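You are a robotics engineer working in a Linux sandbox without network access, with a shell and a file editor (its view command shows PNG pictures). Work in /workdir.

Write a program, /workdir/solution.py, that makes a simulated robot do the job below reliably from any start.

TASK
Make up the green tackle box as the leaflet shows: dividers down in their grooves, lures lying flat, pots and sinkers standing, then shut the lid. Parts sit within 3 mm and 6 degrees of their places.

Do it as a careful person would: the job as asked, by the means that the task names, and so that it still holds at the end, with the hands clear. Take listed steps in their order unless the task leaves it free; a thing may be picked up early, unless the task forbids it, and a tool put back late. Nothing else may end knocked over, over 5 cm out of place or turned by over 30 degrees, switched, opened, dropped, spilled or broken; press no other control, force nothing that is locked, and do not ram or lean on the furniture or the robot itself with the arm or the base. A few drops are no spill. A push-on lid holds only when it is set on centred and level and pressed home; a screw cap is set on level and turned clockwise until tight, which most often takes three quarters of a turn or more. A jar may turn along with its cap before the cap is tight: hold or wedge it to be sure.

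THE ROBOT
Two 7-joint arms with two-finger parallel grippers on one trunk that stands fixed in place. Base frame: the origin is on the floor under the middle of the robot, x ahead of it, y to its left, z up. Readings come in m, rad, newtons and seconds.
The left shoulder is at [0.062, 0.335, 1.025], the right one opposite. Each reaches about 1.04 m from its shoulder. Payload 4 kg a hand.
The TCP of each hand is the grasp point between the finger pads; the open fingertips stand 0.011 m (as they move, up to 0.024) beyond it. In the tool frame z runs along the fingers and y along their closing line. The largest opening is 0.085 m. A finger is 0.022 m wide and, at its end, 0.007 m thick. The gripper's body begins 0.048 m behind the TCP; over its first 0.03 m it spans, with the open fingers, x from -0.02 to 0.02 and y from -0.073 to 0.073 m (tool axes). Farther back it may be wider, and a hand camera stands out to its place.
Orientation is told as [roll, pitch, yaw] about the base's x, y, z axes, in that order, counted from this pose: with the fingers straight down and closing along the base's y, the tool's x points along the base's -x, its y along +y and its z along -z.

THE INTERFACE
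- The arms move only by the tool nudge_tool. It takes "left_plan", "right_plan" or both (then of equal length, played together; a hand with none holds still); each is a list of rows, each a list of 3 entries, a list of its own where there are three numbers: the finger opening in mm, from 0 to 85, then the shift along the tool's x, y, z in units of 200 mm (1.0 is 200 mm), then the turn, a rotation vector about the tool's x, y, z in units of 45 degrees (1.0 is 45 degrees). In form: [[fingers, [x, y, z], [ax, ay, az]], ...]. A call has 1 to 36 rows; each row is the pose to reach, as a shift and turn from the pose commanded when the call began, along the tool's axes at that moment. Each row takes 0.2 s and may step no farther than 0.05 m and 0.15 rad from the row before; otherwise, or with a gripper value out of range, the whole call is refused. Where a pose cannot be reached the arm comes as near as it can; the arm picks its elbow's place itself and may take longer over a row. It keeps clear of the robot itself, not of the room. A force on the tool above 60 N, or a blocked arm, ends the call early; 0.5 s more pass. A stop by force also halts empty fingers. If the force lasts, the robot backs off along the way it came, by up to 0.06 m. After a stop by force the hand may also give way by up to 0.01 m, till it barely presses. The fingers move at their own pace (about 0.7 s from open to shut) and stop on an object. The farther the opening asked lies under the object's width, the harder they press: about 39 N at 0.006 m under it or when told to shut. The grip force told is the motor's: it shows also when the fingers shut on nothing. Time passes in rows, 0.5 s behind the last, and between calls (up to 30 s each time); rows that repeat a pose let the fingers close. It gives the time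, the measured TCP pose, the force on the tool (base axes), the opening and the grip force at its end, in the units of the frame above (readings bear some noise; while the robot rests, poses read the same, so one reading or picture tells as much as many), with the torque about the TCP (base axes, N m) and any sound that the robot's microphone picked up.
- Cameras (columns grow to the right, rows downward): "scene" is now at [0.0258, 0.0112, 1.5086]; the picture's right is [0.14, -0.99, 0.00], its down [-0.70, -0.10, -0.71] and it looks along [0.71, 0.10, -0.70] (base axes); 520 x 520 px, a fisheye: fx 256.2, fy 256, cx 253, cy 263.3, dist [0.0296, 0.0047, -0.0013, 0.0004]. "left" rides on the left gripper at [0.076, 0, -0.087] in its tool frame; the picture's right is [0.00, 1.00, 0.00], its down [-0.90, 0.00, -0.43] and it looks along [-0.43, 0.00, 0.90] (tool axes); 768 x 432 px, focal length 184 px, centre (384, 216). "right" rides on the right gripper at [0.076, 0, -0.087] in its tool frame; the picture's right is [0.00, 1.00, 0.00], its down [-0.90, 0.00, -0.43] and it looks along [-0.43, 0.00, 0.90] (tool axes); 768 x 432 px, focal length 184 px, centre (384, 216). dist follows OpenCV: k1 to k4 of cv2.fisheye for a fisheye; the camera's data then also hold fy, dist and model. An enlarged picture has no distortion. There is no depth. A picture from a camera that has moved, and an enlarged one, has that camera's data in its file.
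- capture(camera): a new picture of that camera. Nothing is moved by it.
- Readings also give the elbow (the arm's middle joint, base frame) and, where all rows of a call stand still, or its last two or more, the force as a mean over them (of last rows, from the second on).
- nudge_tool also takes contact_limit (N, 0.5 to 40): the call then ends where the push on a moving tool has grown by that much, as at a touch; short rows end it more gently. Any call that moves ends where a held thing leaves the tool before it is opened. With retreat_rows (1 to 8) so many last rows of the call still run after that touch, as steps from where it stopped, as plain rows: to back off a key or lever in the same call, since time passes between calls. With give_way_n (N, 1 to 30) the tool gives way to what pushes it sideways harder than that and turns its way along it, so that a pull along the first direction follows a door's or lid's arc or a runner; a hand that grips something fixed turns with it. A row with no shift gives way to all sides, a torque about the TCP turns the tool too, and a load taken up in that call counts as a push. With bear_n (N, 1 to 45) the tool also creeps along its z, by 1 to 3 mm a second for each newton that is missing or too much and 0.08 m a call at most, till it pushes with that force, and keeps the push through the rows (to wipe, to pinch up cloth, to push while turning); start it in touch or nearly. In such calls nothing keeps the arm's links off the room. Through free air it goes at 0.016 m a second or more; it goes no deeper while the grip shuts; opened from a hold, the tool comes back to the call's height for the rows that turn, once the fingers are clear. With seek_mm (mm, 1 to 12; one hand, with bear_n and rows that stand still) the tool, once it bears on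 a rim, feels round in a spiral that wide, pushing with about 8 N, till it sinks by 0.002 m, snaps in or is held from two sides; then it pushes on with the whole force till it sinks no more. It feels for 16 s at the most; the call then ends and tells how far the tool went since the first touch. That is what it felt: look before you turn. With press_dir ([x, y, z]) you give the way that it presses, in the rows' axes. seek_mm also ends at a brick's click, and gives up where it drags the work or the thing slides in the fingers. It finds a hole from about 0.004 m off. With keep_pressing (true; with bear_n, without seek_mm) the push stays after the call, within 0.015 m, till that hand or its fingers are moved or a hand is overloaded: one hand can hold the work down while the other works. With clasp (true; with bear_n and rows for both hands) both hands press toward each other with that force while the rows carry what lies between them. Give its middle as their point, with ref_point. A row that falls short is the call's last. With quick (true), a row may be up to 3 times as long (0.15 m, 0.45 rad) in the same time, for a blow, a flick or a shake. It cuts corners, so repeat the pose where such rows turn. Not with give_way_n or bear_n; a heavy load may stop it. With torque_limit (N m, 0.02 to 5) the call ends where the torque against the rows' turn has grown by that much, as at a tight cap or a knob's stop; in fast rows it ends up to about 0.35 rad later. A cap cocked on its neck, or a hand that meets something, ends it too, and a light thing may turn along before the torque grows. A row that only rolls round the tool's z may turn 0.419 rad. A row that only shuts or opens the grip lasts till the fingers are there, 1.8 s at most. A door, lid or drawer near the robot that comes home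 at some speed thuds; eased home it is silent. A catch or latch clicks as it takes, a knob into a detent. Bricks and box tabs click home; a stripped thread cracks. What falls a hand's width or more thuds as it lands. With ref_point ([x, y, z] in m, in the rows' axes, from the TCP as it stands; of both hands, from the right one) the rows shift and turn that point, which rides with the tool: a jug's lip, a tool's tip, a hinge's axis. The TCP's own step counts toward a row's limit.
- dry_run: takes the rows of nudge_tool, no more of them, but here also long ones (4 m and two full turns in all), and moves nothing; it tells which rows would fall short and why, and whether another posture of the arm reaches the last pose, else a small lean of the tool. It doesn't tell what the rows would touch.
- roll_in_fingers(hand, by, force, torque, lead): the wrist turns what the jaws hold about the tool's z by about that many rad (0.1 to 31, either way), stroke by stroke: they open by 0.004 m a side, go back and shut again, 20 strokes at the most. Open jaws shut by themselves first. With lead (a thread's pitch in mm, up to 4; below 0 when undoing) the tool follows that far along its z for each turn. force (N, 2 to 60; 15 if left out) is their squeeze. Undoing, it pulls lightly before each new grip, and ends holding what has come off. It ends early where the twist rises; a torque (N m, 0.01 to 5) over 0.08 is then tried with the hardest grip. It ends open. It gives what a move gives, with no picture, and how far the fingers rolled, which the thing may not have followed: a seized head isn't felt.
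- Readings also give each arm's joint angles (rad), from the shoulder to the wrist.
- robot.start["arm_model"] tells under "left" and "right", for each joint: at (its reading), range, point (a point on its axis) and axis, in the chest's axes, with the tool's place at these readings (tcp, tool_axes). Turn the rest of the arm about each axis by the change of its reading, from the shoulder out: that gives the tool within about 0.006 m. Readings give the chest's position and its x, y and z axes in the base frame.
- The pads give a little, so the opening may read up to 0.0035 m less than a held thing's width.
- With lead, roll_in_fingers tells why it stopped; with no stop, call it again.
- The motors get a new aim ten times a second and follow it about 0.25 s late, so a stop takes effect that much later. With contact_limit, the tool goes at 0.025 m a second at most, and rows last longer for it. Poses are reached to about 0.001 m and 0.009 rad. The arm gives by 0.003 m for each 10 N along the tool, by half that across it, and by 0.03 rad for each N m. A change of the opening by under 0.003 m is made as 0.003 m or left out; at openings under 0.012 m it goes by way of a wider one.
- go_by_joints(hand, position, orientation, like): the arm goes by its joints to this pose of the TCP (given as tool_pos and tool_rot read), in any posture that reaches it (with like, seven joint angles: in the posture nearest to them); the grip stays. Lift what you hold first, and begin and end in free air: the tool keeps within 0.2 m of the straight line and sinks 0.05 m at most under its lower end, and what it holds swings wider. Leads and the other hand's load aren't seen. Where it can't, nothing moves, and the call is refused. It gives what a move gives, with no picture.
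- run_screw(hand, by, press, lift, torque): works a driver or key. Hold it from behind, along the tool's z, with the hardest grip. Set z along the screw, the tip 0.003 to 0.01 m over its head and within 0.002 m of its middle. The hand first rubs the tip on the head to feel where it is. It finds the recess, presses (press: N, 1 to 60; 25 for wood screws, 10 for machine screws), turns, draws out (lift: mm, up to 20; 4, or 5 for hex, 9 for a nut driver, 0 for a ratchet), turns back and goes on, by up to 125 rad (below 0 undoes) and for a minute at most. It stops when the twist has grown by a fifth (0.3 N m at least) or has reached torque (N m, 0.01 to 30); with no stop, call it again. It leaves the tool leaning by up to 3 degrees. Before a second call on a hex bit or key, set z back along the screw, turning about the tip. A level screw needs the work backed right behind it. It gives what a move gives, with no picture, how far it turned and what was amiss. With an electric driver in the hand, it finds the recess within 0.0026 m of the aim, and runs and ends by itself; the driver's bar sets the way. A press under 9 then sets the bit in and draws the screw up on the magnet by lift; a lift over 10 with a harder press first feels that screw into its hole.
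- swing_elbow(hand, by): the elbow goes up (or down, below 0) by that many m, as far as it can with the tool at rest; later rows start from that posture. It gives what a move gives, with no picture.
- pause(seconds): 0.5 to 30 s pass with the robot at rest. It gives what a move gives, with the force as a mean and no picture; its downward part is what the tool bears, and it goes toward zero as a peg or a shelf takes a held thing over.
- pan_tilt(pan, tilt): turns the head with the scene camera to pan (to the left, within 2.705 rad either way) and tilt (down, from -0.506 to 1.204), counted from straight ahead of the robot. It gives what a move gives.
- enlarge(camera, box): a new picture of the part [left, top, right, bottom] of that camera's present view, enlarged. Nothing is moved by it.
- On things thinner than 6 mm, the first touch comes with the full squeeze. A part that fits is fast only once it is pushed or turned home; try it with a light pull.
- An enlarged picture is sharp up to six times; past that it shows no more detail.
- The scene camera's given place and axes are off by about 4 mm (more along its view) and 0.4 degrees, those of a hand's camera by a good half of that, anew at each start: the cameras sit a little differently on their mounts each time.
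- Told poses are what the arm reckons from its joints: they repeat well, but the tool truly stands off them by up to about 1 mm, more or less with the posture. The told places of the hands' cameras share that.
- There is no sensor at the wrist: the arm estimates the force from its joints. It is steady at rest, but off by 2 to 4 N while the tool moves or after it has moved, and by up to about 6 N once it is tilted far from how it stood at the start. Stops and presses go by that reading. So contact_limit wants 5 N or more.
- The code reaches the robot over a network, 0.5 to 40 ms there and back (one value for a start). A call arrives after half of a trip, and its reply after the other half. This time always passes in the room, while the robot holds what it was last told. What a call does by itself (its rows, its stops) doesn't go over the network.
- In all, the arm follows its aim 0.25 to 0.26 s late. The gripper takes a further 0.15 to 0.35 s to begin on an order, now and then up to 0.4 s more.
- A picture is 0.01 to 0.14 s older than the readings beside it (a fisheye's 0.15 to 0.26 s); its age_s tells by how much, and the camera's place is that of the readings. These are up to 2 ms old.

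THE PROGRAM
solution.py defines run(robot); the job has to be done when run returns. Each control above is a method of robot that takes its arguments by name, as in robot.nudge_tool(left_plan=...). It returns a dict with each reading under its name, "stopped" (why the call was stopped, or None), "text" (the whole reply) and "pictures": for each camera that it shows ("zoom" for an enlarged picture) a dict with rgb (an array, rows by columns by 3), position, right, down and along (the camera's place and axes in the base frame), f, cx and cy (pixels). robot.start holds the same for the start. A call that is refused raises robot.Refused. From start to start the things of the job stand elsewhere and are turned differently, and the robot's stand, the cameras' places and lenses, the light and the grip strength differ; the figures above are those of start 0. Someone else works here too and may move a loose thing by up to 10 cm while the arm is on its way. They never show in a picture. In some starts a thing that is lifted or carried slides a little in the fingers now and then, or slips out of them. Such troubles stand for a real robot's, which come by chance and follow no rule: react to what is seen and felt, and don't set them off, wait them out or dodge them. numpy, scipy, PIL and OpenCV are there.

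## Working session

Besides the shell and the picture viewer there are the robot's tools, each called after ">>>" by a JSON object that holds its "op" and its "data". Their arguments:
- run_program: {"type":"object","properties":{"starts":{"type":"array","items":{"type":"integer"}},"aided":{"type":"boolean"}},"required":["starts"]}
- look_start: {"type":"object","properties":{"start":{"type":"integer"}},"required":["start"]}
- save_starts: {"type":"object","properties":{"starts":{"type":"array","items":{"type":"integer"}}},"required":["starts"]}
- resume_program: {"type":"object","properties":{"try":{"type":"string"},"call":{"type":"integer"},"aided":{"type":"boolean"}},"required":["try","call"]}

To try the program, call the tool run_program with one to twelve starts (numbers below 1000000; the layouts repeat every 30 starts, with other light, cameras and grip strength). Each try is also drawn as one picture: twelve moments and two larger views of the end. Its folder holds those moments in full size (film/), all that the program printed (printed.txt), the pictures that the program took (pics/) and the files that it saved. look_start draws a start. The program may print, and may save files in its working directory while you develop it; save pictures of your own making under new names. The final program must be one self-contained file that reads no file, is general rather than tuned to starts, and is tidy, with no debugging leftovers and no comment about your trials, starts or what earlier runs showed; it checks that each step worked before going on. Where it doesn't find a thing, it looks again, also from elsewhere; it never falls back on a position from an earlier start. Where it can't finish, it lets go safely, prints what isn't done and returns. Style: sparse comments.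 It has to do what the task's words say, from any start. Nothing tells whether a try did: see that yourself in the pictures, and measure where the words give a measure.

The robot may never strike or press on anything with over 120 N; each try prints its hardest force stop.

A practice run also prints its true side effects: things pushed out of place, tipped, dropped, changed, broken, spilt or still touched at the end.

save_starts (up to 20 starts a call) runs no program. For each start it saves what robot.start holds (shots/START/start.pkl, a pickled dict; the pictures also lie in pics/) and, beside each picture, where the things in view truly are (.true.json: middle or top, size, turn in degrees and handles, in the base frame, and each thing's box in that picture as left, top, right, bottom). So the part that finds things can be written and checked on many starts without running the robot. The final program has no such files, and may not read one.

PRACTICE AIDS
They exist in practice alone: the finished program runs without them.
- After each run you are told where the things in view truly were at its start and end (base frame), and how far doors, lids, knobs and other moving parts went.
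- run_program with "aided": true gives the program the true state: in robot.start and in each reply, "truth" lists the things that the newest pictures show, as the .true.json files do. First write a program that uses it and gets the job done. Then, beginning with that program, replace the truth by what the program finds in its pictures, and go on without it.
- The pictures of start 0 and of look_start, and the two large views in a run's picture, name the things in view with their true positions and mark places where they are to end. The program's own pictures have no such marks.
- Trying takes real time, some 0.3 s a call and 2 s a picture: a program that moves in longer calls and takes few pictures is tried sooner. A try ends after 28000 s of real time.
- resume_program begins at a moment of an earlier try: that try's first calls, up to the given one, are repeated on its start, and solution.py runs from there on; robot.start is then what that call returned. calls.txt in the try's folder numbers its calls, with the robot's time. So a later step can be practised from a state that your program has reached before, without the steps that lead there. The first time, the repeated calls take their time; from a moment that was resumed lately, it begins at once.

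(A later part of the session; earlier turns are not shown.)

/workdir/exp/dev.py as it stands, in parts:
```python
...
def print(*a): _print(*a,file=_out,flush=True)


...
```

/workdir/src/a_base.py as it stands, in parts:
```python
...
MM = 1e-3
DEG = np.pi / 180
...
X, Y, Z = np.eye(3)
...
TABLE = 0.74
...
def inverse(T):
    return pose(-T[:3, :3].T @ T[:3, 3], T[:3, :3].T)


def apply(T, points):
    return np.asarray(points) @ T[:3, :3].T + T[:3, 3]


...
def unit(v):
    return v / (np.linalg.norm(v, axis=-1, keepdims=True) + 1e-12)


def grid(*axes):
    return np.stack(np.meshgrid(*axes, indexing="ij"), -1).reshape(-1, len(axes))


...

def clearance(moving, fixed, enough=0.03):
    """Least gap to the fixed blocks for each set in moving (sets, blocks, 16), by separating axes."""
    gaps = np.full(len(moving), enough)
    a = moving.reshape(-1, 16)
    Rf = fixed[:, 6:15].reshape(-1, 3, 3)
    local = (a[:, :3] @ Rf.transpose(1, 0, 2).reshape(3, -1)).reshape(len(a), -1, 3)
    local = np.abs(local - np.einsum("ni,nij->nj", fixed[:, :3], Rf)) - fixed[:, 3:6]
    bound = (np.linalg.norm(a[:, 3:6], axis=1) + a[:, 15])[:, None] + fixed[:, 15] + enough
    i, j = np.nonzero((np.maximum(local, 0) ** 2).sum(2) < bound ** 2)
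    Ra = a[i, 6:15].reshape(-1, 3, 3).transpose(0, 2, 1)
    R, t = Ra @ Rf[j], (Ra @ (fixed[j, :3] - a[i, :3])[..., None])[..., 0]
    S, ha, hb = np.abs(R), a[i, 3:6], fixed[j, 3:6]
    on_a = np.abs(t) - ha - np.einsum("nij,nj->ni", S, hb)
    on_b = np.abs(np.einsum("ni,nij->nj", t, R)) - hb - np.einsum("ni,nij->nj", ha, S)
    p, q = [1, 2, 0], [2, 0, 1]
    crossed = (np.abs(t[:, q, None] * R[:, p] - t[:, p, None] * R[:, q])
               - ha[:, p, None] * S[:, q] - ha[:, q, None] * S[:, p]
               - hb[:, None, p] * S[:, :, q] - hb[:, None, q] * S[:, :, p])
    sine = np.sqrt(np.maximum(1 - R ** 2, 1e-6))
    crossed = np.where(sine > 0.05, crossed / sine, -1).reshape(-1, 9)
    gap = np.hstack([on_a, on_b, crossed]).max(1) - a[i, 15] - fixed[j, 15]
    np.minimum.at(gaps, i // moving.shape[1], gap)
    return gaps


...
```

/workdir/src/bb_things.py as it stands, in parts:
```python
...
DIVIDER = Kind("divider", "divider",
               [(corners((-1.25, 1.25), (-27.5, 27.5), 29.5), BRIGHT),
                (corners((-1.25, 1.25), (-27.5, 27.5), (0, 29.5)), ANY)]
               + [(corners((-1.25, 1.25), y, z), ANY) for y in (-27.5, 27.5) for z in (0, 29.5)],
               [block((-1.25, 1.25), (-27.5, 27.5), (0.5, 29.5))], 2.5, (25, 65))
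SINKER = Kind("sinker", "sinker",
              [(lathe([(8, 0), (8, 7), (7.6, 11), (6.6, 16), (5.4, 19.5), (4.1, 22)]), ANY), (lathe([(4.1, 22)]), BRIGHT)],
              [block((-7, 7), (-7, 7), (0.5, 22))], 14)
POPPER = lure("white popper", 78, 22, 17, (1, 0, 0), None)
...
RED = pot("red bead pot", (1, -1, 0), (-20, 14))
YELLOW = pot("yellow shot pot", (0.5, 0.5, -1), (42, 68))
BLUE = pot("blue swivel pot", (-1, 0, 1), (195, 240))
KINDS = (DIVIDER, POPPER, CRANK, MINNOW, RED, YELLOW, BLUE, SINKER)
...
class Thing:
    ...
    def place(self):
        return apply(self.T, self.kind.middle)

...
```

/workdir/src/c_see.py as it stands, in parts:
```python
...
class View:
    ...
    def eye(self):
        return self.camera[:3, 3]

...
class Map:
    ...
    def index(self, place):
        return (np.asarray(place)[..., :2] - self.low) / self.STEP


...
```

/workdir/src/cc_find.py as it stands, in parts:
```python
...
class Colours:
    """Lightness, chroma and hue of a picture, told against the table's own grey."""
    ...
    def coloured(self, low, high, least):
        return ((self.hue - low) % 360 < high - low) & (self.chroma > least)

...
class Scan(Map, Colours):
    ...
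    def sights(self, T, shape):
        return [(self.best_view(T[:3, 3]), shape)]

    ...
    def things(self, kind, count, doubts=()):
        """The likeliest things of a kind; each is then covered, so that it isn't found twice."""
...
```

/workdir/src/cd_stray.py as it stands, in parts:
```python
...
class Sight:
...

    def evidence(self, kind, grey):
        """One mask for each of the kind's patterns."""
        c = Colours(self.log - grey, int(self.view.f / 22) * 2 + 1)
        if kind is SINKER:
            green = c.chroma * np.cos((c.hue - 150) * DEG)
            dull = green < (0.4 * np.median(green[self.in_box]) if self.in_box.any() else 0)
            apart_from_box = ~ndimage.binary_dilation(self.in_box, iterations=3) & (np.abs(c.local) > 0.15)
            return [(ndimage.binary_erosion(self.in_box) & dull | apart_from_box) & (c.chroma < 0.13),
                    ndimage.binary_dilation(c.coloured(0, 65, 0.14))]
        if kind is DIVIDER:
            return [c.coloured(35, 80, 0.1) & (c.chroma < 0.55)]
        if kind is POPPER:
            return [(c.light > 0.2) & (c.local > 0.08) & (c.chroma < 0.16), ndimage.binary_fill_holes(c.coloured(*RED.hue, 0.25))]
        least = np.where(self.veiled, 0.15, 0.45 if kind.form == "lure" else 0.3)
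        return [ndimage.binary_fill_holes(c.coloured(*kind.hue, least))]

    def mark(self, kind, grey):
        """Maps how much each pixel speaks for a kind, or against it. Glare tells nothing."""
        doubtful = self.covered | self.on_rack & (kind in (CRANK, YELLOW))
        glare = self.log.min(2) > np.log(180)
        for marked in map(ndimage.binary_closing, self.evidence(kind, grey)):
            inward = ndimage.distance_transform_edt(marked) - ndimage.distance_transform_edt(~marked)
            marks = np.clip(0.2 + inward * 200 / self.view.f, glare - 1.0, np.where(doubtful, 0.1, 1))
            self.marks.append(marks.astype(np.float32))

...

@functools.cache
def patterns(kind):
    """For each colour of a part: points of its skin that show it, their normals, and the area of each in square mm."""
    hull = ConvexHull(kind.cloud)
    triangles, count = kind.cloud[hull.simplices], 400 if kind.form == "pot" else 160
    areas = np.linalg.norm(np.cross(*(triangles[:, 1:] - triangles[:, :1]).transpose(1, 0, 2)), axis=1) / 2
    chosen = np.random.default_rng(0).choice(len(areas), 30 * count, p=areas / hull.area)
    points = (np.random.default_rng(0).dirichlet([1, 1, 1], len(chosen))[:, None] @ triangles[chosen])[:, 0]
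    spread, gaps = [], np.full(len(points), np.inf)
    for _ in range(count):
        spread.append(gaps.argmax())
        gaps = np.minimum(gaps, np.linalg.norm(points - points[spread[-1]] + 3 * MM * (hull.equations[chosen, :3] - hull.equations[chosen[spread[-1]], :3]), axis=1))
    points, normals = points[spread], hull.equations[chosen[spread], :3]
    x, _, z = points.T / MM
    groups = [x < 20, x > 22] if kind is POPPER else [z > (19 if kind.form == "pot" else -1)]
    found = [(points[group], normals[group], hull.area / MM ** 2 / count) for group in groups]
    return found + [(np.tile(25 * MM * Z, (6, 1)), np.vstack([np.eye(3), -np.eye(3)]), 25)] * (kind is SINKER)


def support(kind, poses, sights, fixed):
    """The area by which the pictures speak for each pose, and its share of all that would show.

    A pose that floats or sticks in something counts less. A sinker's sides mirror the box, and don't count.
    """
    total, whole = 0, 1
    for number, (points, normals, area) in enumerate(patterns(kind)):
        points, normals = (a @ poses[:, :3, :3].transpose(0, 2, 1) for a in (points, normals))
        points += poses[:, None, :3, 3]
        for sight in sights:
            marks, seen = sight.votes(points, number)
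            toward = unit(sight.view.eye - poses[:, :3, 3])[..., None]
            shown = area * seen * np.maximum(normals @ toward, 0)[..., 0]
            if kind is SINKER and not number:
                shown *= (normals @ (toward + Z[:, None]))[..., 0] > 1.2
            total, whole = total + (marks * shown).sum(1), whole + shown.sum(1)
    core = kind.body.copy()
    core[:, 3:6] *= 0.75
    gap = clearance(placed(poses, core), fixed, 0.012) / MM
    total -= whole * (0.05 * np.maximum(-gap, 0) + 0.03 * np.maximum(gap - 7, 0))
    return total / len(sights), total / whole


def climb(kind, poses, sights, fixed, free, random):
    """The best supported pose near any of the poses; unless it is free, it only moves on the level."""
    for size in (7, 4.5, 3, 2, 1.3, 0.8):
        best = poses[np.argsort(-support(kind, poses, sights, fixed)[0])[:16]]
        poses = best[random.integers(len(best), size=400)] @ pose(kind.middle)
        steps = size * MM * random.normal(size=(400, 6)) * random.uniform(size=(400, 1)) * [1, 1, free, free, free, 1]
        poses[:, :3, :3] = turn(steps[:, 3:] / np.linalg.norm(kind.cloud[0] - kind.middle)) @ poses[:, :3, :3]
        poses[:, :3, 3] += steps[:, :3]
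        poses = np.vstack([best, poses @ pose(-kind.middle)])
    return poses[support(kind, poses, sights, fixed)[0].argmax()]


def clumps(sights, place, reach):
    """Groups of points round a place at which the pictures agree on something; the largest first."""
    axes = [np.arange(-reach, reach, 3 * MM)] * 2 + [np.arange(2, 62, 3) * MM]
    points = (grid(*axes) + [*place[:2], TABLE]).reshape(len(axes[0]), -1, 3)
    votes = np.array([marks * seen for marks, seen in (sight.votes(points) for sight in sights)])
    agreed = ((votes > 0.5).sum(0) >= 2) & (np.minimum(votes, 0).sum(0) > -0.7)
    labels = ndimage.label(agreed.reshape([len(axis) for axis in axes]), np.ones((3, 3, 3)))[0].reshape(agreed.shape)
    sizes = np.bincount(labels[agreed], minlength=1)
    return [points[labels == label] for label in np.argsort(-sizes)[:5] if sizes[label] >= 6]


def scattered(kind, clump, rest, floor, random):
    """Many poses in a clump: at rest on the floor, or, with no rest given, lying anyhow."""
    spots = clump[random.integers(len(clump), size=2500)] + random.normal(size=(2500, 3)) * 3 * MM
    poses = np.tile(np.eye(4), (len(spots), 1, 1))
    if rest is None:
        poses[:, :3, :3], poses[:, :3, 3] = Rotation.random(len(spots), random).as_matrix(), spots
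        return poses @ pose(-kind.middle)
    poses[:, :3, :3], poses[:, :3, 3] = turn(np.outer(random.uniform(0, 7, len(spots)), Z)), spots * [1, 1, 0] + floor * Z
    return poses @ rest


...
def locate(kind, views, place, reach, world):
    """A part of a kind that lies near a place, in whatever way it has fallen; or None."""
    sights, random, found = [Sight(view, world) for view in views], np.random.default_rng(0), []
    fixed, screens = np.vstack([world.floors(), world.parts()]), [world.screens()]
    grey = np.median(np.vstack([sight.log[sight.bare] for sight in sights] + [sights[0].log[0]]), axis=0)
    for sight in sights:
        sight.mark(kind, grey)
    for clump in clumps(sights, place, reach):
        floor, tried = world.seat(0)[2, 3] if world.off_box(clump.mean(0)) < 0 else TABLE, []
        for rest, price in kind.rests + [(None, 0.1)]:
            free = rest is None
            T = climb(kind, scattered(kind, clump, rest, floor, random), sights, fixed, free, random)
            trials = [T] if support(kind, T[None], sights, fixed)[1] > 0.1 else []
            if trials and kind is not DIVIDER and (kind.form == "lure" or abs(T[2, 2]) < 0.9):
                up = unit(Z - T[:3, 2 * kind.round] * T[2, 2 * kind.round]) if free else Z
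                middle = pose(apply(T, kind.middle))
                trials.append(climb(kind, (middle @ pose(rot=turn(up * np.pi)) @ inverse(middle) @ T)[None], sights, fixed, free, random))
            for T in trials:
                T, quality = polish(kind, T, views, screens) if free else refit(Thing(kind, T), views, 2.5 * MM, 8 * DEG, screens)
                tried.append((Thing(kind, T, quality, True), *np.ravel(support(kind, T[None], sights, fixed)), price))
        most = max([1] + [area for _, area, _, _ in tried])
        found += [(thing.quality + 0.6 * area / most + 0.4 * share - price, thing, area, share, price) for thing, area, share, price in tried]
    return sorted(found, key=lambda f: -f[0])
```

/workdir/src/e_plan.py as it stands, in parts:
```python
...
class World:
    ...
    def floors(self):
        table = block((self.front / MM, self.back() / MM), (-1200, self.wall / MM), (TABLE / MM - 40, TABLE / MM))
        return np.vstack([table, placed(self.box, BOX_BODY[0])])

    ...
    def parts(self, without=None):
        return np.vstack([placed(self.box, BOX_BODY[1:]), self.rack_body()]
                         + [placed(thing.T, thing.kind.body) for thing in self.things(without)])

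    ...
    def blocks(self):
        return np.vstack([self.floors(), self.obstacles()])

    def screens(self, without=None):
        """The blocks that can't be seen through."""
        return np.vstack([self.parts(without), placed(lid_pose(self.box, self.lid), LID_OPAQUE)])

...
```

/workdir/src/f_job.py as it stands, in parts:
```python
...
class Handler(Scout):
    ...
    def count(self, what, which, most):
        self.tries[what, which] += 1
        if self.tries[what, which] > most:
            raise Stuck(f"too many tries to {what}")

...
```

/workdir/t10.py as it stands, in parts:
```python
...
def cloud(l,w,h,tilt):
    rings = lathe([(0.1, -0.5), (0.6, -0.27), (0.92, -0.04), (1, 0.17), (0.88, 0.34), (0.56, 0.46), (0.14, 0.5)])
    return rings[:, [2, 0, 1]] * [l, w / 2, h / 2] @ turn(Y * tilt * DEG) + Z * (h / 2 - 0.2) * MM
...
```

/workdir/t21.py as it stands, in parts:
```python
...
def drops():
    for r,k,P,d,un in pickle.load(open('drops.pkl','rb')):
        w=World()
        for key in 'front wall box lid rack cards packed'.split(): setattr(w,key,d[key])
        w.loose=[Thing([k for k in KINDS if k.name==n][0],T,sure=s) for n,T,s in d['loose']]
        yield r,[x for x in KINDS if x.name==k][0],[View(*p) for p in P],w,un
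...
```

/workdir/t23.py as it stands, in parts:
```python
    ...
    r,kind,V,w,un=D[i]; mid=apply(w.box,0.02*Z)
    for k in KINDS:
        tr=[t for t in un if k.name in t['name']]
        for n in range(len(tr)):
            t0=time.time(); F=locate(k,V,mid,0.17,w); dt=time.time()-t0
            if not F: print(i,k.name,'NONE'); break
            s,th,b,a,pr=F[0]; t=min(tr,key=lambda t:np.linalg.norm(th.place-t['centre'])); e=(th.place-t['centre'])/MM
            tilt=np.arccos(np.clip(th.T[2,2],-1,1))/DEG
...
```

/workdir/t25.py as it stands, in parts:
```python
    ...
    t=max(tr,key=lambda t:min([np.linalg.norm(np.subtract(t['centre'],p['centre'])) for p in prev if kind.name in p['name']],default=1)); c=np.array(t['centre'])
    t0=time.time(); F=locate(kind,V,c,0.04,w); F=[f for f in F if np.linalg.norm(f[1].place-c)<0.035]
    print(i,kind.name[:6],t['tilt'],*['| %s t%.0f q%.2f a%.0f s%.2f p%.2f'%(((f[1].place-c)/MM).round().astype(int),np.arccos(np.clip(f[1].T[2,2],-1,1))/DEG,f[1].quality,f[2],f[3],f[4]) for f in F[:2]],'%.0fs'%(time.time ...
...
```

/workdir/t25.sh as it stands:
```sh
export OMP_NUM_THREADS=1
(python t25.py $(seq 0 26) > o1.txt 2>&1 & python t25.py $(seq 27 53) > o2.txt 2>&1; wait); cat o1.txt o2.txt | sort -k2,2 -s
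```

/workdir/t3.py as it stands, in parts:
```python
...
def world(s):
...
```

View /workdir/v.png

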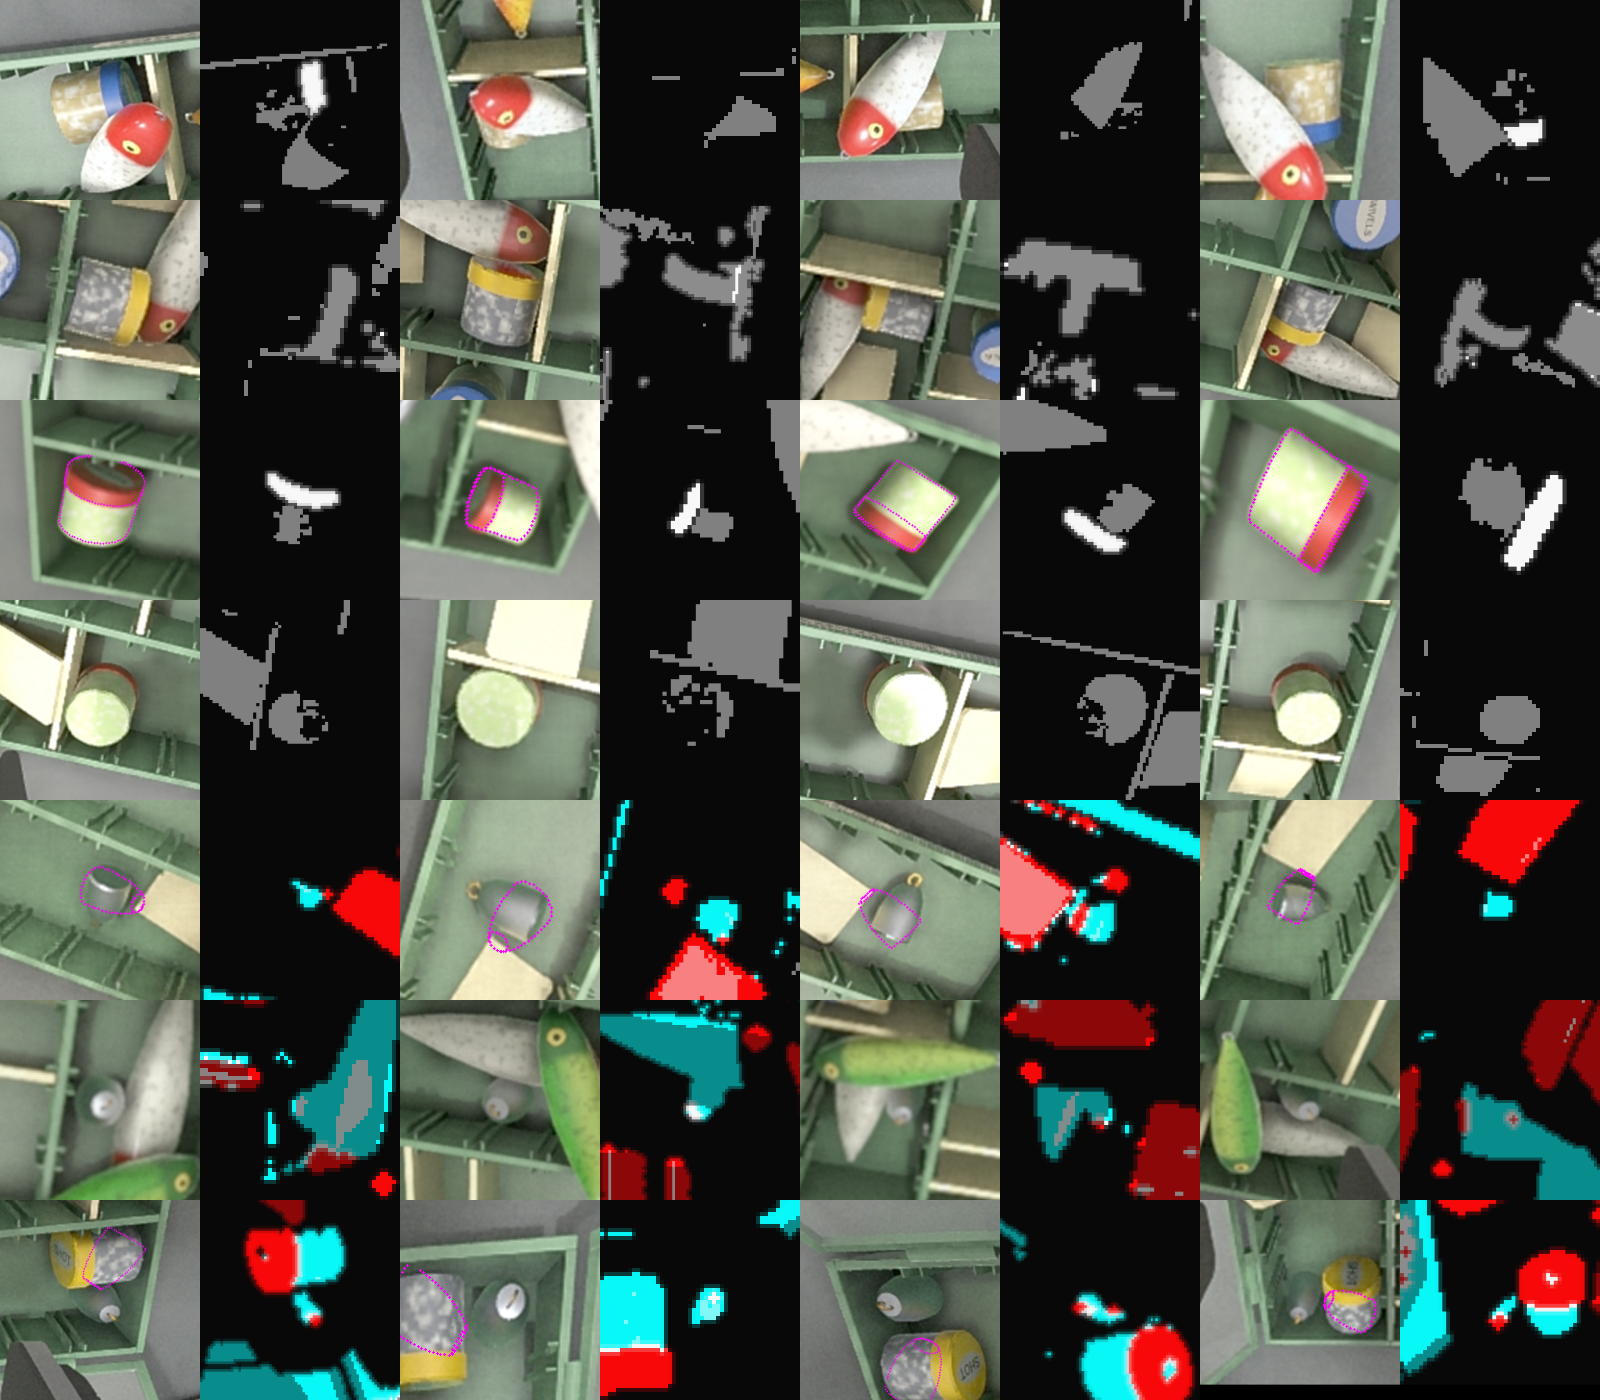

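```bash
cd /workdir; python - <<'E'
p='src/cd_stray.py'; s=open(p).read()
a=s.index('    def evidence(self'); b=s.index('    def mark(self')
s=s[:a]+'''    def evidence(self, kind, grey):
        """One mask for each of the kind's patterns."""
        c, wide = Colours(self.log - grey, int(self.view.f / 22) * 2 + 1), int(self.view.f / 130) + 1
        green = c.chroma * np.cos((c.hue - 150) * DEG)
        dull = green < (0.4 * np.median(green[self.in_box]) if self.in_box.any() else 0)
        metal = (ndimage.binary_erosion(self.in_box) & dull
                 | ~ndimage.binary_dilation(self.in_box, iterations=2 * wide) & (np.abs(c.local) > 0.15)) & (c.chroma < 0.13)
        tan = c.coloured(30, 80, 0.1) & (c.chroma < 0.55)
        if kind is SINKER:
            brass = c.coloured(0, 65, 0.14)
            large = ndimage.binary_dilation(ndimage.binary_erosion(brass, iterations=wide), iterations=2 * wide)
            return [metal, ndimage.binary_dilation(brass & ~large)]
        if kind is DIVIDER:
            return [tan]
        if kind is POPPER:
            return [(c.light > 0.2) & (c.local > 0.08) & (c.chroma < 0.16), ndimage.binary_fill_holes(c.coloured(*RED.hue, 0.25))]
        vivid = ndimage.binary_fill_holes(c.coloured(*kind.hue, np.where(self.veiled, 0.15, 0.3 if kind.round else 0.45)))
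        return [vivid] + {RED: [c.coloured(60, 110, 0.1) & (c.local > 0.15)], YELLOW: [metal], BLUE: [tan]}.get(kind, [])

'''+s[b:]
a=s.index('@functools.cache'); b=s.index('def climb(')
s=s[:a]+'''@functools.cache
def skin(kind, count=200):
    """Points spread evenly over a part, their normals, and the area of each in square mm."""
    hull, random = ConvexHull(kind.cloud), np.random.default_rng(0)
    triangles = kind.cloud[hull.simplices]
    areas = np.linalg.norm(np.cross(*(triangles[:, 1:] - triangles[:, :1]).transpose(1, 0, 2)), axis=1)
    chosen = random.choice(len(areas), 30 * count, p=areas / areas.sum())
    points, normals = (random.dirichlet([1, 1, 1], len(chosen))[:, None] @ triangles[chosen])[:, 0], hull.equations[chosen, :3]
    raised, spread, gaps = points + 3 * MM * normals, [], np.full(len(points), np.inf)
    for _ in range(count):
        spread.append(gaps.argmax())
        gaps = np.minimum(gaps, np.linalg.norm(raised - raised[spread[-1]], axis=1))
    return points[spread], normals[spread], hull.area / MM ** 2 / count


def patterns(kind):
    """The pieces of skin that show each of a part's colours."""
    points, normals, area = skin(kind)
    x, _, z = points.T / MM
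    groups = [(x < 20, 1), (x > 22, 1)] if kind is POPPER else [(z > 19, 1), (z < 19, 0.3)] if kind.form == "pot" else [(z > -1, 1)]
    ring = (np.tile(25 * MM * Z, (6, 1)), np.vstack([np.eye(3), -np.eye(3)]), 25)
    return [(points[group], normals[group], area * weight) for group, weight in groups] + [ring] * (kind is SINKER)


def support(kind, poses, sights, fixed):
    """The area by which the pictures speak for each pose, and its share of all that would show.

    A pose that floats or sticks in something counts less. A sinker's sides mirror the box, and don't count.
    """
    total, whole, turned = 0, 1, poses[:, :3, :3].transpose(0, 2, 1)
    for number, (points, normals, area) in enumerate(patterns(kind)):
        points, normals = points @ turned + poses[:, None, :3, 3], normals @ turned
        for sight in sights:
            marks, seen = sight.votes(points, number)
            toward = unit(sight.view.eye - poses[:, :3, 3])[..., None]
            shown = area * seen * np.maximum(normals @ toward, 0)[..., 0]
            if kind is SINKER and not number:
                shown *= (normals @ (toward + Z[:, None]))[..., 0] > 1.2
            total, whole = total + (marks * shown).sum(1), whole + shown.sum(1)
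    gaps = outside(skin(kind)[0][:60] @ turned + poses[:, None, :3, 3], fixed).min(2) / MM
    total -= whole * (0.03 * np.maximum(-gaps - 0.5, 0).sum(1).clip(0, 25) + 0.04 * np.maximum(gaps.min(1) - 3, 0))
    return total / len(sights), total / whole


'''+s[b:]
a=s.index('def clumps('); b=s.index('def scattered(')
s=s[:a]+'''def clumps(sights, place, reach):
    """Groups of points round a place at which the pictures agree on one of the colours; the largest of each."""
    axes = [np.arange(-reach, reach, 3 * MM)] * 2 + [np.arange(2, 62, 3) * MM]
    points = (grid(*axes) + [*place[:2], TABLE]).reshape(len(axes[0]), -1, 3)
    for pattern, most in zip(range(len(sights[0].marks)), (4, 2)):
        votes = np.array([marks * seen for marks, seen in (sight.votes(points, pattern) for sight in sights)])
        agreed = (votes > 0.5).sum(0) - (votes < -0.5).sum(0) >= 2
        labels = ndimage.label(agreed.reshape([len(axis) for axis in axes]), np.ones((3, 3, 3)))[0].reshape(agreed.shape)
        sizes = np.bincount(labels[agreed], minlength=1)
        yield from (points[labels == label] for label in np.argsort(-sizes)[:most] if sizes[label] >= 4)


'''+s[b:]
s=s.replace("    fixed, screens = np.vstack([world.floors(), world.parts()]), [world.screens()]\n","    solids, screens = np.vstack([world.floors(), world.parts()]), [world.screens()]\n")
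s=s.replace("        for rest, price in kind.rests + [(None, 0.1)]:","        fixed = solids[outside(clump.mean(0), solids) < 0.06 - 0.03 * kind.round]\n        for rest, price in kind.rests + [(None, 0.1)]:")
s=s.replace("size=2500)] + random.normal(size=(2500, 3)) * 3 * MM","size=1500)] + random.normal(size=(1500, 3)) * 5 * MM")
s=s.replace("outside(skin(kind)[0][:60] @ turned + poses[:, None, :3, 3], fixed).min(2)","outside(skin(kind)[0][:60] @ turned + poses[:, None, :3, 3], fixed).min(2, initial=0.03)")
open(p,'w').write(s)
p='src/a_base.py'; s=open(p).read()
s=s.replace('''def clearance(moving''','''def offsets(points, blocks):
    """How far each point lies outside each block, along each of that block's axes."""
    R = blocks[:, 6:15].reshape(-1, 3, 3)
    local = (points @ R.transpose(1, 0, 2).reshape(3, -1)).reshape(points.shape[:-1] + (-1, 3))
    return np.abs(local - np.einsum("ni,nij->nj", blocks[:, :3], R)) - blocks[:, 3:6]


def outside(points, blocks):
    x, y, z = np.moveaxis(offsets(points, blocks), -1, 0)
    return np.maximum(np.maximum(x, y), z)


def clearance(moving''')
s=s.replace('''    local = (a[:, :3] @ Rf.transpose(1, 0, 2).reshape(3, -1)).reshape(len(a), -1, 3)
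    local = np.abs(local - np.einsum("ni,nij->nj", fixed[:, :3], Rf)) - fixed[:, 3:6]
''','').replace("np.maximum(local, 0) ** 2","np.maximum(offsets(a[:, :3], fixed), 0) ** 2")
s=s.replace(".reshape(points.shape[:-1] + (-1, 3))",".reshape(points.shape[:-1] + (len(R), 3))")
open(p,'w').write(s)
p='t25.py'; s=open(p).read()
s=s.replace("    t0=time.time(); F=","""    for k in KINDS:
        for u in un:
            if k.name in u['name'] and u is not t and np.linalg.norm(u['centre']-c)<0.075:
                F=[f for f in locate(k,V,np.array(u['centre']),0.025,w) if np.linalg.norm(f[1].place-u['centre'])<0.008]
                if F: w.loose.append(F[0][1])
    t0=time.time(); F=""")
open(p,'w').write(s)
E
sh t25.sh | grep -v "divide.*q0.[678].*s $"
```

```text
9 blue s 91 | [0 1 2] t93 q0.77 a72 s0.18 p0.10 | [ -8   4 -15] t159 q0.42 a-15 s-0.08 p0.10 4s 
18 blue s 90 | [ 0  0 -1] t90 q0.72 a208 s0.57 p0.02 | [-1  0  0] t96 q0.71 a253 s0.68 p0.10 5s 
27 blue s 14 | [0 0 1] t15 q0.88 a254 s0.40 p0.10 | [0 0 1] t15 q0.88 a266 s0.40 p0.10 3s 
53 blue s 90 | [ 0 -1  0] t90 q0.77 a61 s0.54 p0.02 | [ 0 -1  0] t90 q0.77 a62 s0.54 p0.02 5s 
2 green  46 | [-2  1  3] t121 q0.69 a537 s0.60 p0.10 | [ 5 -5 -8] t118 q0.54 a325 s0.39 p0.10 2s 
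13 green  27 | [-3  0  3] t154 q0.73 a829 s0.82 p0.10 | [0 1 0] t153 q0.46 a664 s0.66 p0.10 2s 
16 green  21 | [ 0 -2  1] t160 q0.67 a338 s0.36 p0.10 | [-2 -4  2] t121 q0.53 a298 s0.36 p0.10 4s 
31 green  25 | [ 0 -1  1] t0 q0.79 a724 s0.79 p0.00 | [ 0 -1  1] t0 q0.79 a724 s0.79 p0.00 3s 
40 green  102 | [0 0 1] t136 q0.65 a681 s0.75 p0.10 | [-5 -3 -3] t146 q0.44 a570 s0.58 p0.10 1s 
52 green  24 | [ 1 -3  0] t161 q0.59 a565 s0.57 p0.10 | [-3  9 -3] t155 q0.45 a469 s0.53 p0.10 2s 
4 orange 85 | [-3  0  0] t129 q0.62 a358 s0.51 p0.10 | [ -6   4 -14] t0 q0.42 a251 s0.40 p0.00 1s BAD
35 orange 54 | [1 1 1] t141 q0.86 a363 s0.54 p0.10 | [ 4  2 -9] t0 q0.64 a304 s0.65 p0.00 2s 
44 orange 3 | [-1  0  4] t175 q0.83 a797 s0.88 p0.10 | [0 0 0] t0 q0.67 a753 s0.90 p0.00 2s 
12 red be 2 | [0 0 1] t1 q0.89 a311 s0.44 p0.10 3s 
21 red be 93 | [ 1  0 -1] t90 q0.74 a189 s0.50 p0.02 | [0 0 0] t90 q0.75 a206 s0.53 p0.10 5s 
32 red be 180 | [ 2 -4  3] t123 q0.47 a29 s0.14 p0.10 | [ 2 -5  0] t90 q0.40 a23 s0.14 p0.02 2s BAD
46 red be 90 | [ 0 -1  2] t104 q0.65 a152 s0.32 p0.10 | [ 0 -2  3] t106 q0.62 a163 s0.35 p0.10 3s 
3 sinker 101 | [-3  0  0] t101 q0.60 a116 s0.42 p0.02 | [-3  0  0] t110 q0.58 a120 s0.48 p0.10 2s 
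8 sinker 101 | [-3 -2  4] t32 q0.59 a16 s0.11 p0.10 | [-6 -4  4] t0 q0.51 a6 s0.06 p0.00 2s BAD
11 sinker 101 | [-2  1  4] t120 q0.64 a124 s0.57 p0.10 | [-2  1  4] t118 q0.63 a119 s0.54 p0.10 2s 
19 sinker 101 | [-1  1  0] t101 q0.64 a125 s0.56 p0.02 | [-1  1  0] t101 q0.63 a127 s0.57 p0.02 3s 
20 sinker 101 | [-1  1 -1] t101 q0.46 a50 s0.23 p0.02 | [-5  4 -1] t111 q0.39 a22 s0.13 p0.10 2s 
22 sinker 0 | [-20 -26  -3] t0 q0.33 a3 s0.57 p0.00 | [  5  19 -17] t91 q0.36 a0 s0.00 p0.10 2s BAD
33 sinker 101 | [-1 -4  1] t126 q0.58 a65 s0.47 p0.10 | [-2 -2  0] t101 q0.59 a51 s0.43 p0.02 2s BAD
34 sinker 101 | [1 1 0] t101 q0.68 a89 s0.39 p0.02 | [1 1 0] t105 q0.68 a97 s0.45 p0.10 3s 
37 sinker 0 | [ 0 -1 -2] t0 q0.86 a49 s0.52 p0.00 | [ 0 -1 -2] t1 q0.86 a47 s0.49 p0.10 3s 
42 sinker 101 | [-4  3  0] t101 q0.49 a84 s0.57 p0.02 | [-4  3  0] t101 q0.47 a81 s0.56 p0.02 3s BAD
43 sinker 93 | [ 1  1 -1] t101 q0.50 a116 s0.67 p0.02 | [2 1 2] t105 q0.48 a108 s0.63 p0.10 3s 
45 sinker 0 | [ 0  0 -2] t0 q0.75 a58 s0.76 p0.00 | [ 1  0 -1] t2 q0.77 a57 s0.76 p0.10 1s 
51 sinker 0 | [ 0 -1 -2] t0 q0.84 a66 s0.62 p0.00 | [ 0 -1 -2] t0 q0.84 a65 s0.61 p0.00 3s 
5 white  65 | [2 0 2] t112 q0.75 a375 s0.50 p0.10 | [ 1 -1  4] t74 q0.54 a265 s0.36 p0.10 4s 
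26 white  25 | [0 0 0] t0 q0.90 a346 s0.34 p0.00 | [1 0 3] t128 q0.85 a457 s0.52 p0.10 2s 
41 white  49 | [-1 -2  4] t68 q0.67 a449 s0.49 p0.10 | [-3 -3  4] t81 q0.38 a110 s0.14 p0.10 2s 
50 white  74 | [-2 -2  1] t75 q0.71 a633 s0.60 p0.10 | [-2 -2  0] t114 q0.55 a487 s0.50 p0.10 5s 
10 yellow 0 | [ 0 -1  0] t0 q0.77 a460 s0.69 p0.00 | [ 0 -1  0] t0 q0.77 a459 s0.69 p0.00 4s 
17 yellow 0 | [0 0 1] t2 q0.83 a609 s0.87 p0.10 | [0 0 1] t2 q0.83 a601 s0.87 p0.10 3s 
25 yellow 90 | [-1  2  2] t104 q0.75 a343 s0.81 p0.10 | [-1  2  2] t104 q0.74 a328 s0.79 p0.10 4s 
36 yellow 90 | [ -5   0 -29] t144 q0.42 a1 s0.05 p0.10 | [  0   1 -25] t77 q0.51 a-7 s-0.21 p0.10 3s BAD
49 yellow 90 | [ 0 -2  0] t90 q0.86 a480 s0.85 p0.02 | [ 0 -2  0] t90 q0.86 a480 s0.85 p0.02 3s 
```

```bash
cd /workdir; sed -i 's/\[(None, 0.1)\]/[(None, 0.1 if kind is DIVIDER else 0.17)]/' src/cd_stray.py; cat > t26.py <<'E'
from t21 import *
D=list(drops())
for i in map(int,sys.argv[1:]):
    r,kind,V,w,un=D[i]; mid=apply(w.box,0.02*Z)
    for k in KINDS:
        for u in un:
            if k.name in u['name']:
                F=[f for f in locate(k,V,np.array(u['centre']),0.025,w) if np.linalg.norm(f[1].place-u['centre'])<0.008]
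                if F: w.loose.append(F[0][1])
    for k in KINDS:
        t0=time.time(); F=locate(k,V,mid,0.17,w)
        for f in sorted(F,key=lambda f:-f[1].quality)[:1]:
            if f[1].quality>0.35: print(i,k.name[:6],'%s t%.0f q%.2f a%.0f s%.2f p%.2f'%((apply(inverse(w.box),f[1].place)/MM).round().astype(int),np.arccos(np.clip(f[1].T[2,2],-1,1))/DEG,f[1].quality,f[2],f[3],f[4]),'%.0fs'%(time.time()-t0),'near',min([(round(np.linalg.norm(t.place-f[1].place)/MM),t.kind.name) for t in w.things()]))
E
export OMP_NUM_THREADS=1
(python t26.py 0 2 6 9 14 16 > o1.txt 2>&1 & python t26.py 23 25 29 38 47 49 > o2.txt 2>&1; wait); cat o1.txt o2.txt | sort -k2,2 -s
```

```text
6 blue s [210  -7  49] t38 q0.47 a-28 s-0.58 p0.17 2s near (94, 'divider')
9 blue s [-32 -14  -9] t87 q0.48 a-0 s-0.03 p0.17 3s near (21, 'divider')
23 blue s [173  77  14] t90 q0.61 a2 s0.08 p0.02 3s near (19, 'divider')
25 blue s [156  77  14] t90 q0.54 a36 s0.35 p0.02 2s near (12, 'divider')
0 divide [  43 -198    2] t90 q0.52 a16 s0.21 p0.02 1s near (142, 'orange crank')
2 divide [-105  -26    5] t90 q0.64 a4 s0.09 p0.02 4s near (16, 'divider')
6 divide [72 29 19] t0 q0.87 a-29 s-0.30 p0.00 2s near (0, 'divider')
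9 divide [-24 -29   5] t90 q0.63 a-17 s-0.31 p0.02 4s near (3, 'divider')
14 divide [ 122 -138    2] t90 q0.57 a-7 s-0.04 p0.02 3s near (127, 'divider')
16 divide [-26 -40  22] t117 q0.74 a1399 s0.99 p0.10 6s near (51, 'divider')
23 divide [177  91   1] t90 q0.58 a-0 s-0.75 p0.02 3s near (27, 'divider')
25 divide [72 30 19] t0 q0.91 a-4 s-0.06 p0.00 4s near (0, 'divider')
29 divide [ 24 -30  19] t0 q0.90 a-23 s-0.15 p0.00 1s near (0, 'divider')
47 divide [-107 -202    2] t90 q0.70 a2 s0.02 p0.02 3s near (65, 'sinker')
49 divide [-48 -30  19] t0 q0.92 a-18 s-0.10 p0.00 5s near (0, 'divider')
2 orange [-178  -91   13] t148 q0.60 a239 s0.90 p0.17 1s near (103, 'divider')
0 sinker [-159  -87    8] t101 q0.56 a-11 s-0.06 p0.02 4s near (22, 'yellow shot pot')
2 sinker [-159  -86    8] t90 q0.57 a66 s0.34 p0.17 5s near (87, 'divider')
14 sinker [-24  56  15] t0 q0.51 a-10 s-1.05 p0.00 4s near (27, 'divider')
23 sinker [ 16 -49  16] t158 q0.71 a-0 s-0.06 p0.17 4s near (22, 'divider')
25 sinker [ 20 -50  13] t42 q0.72 a4 s0.23 p0.17 3s near (22, 'divider')
29 sinker [ 27 -30  11] t101 q0.44 a-5 s-0.13 p0.02 2s near (8, 'divider')
38 sinker [83  6 11] t101 q0.49 a-3 s-0.07 p0.02 2s near (27, 'divider')
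47 sinker [-107 -172    8] t101 q0.37 a-0 s-0.02 p0.02 5s near (85, 'sinker')
49 sinker [-104 -170    8] t101 q0.36 a-0 s-0.01 p0.02 5s near (85, 'sinker')
2 yellow [-169  -87   14] t2 q0.83 a372 s0.84 p0.17 4s near (94, 'divider')
23 yellow [ 26 -47 -10] t91 q0.39 a-1 s-0.39 p0.17 3s near (34, 'divider')
```

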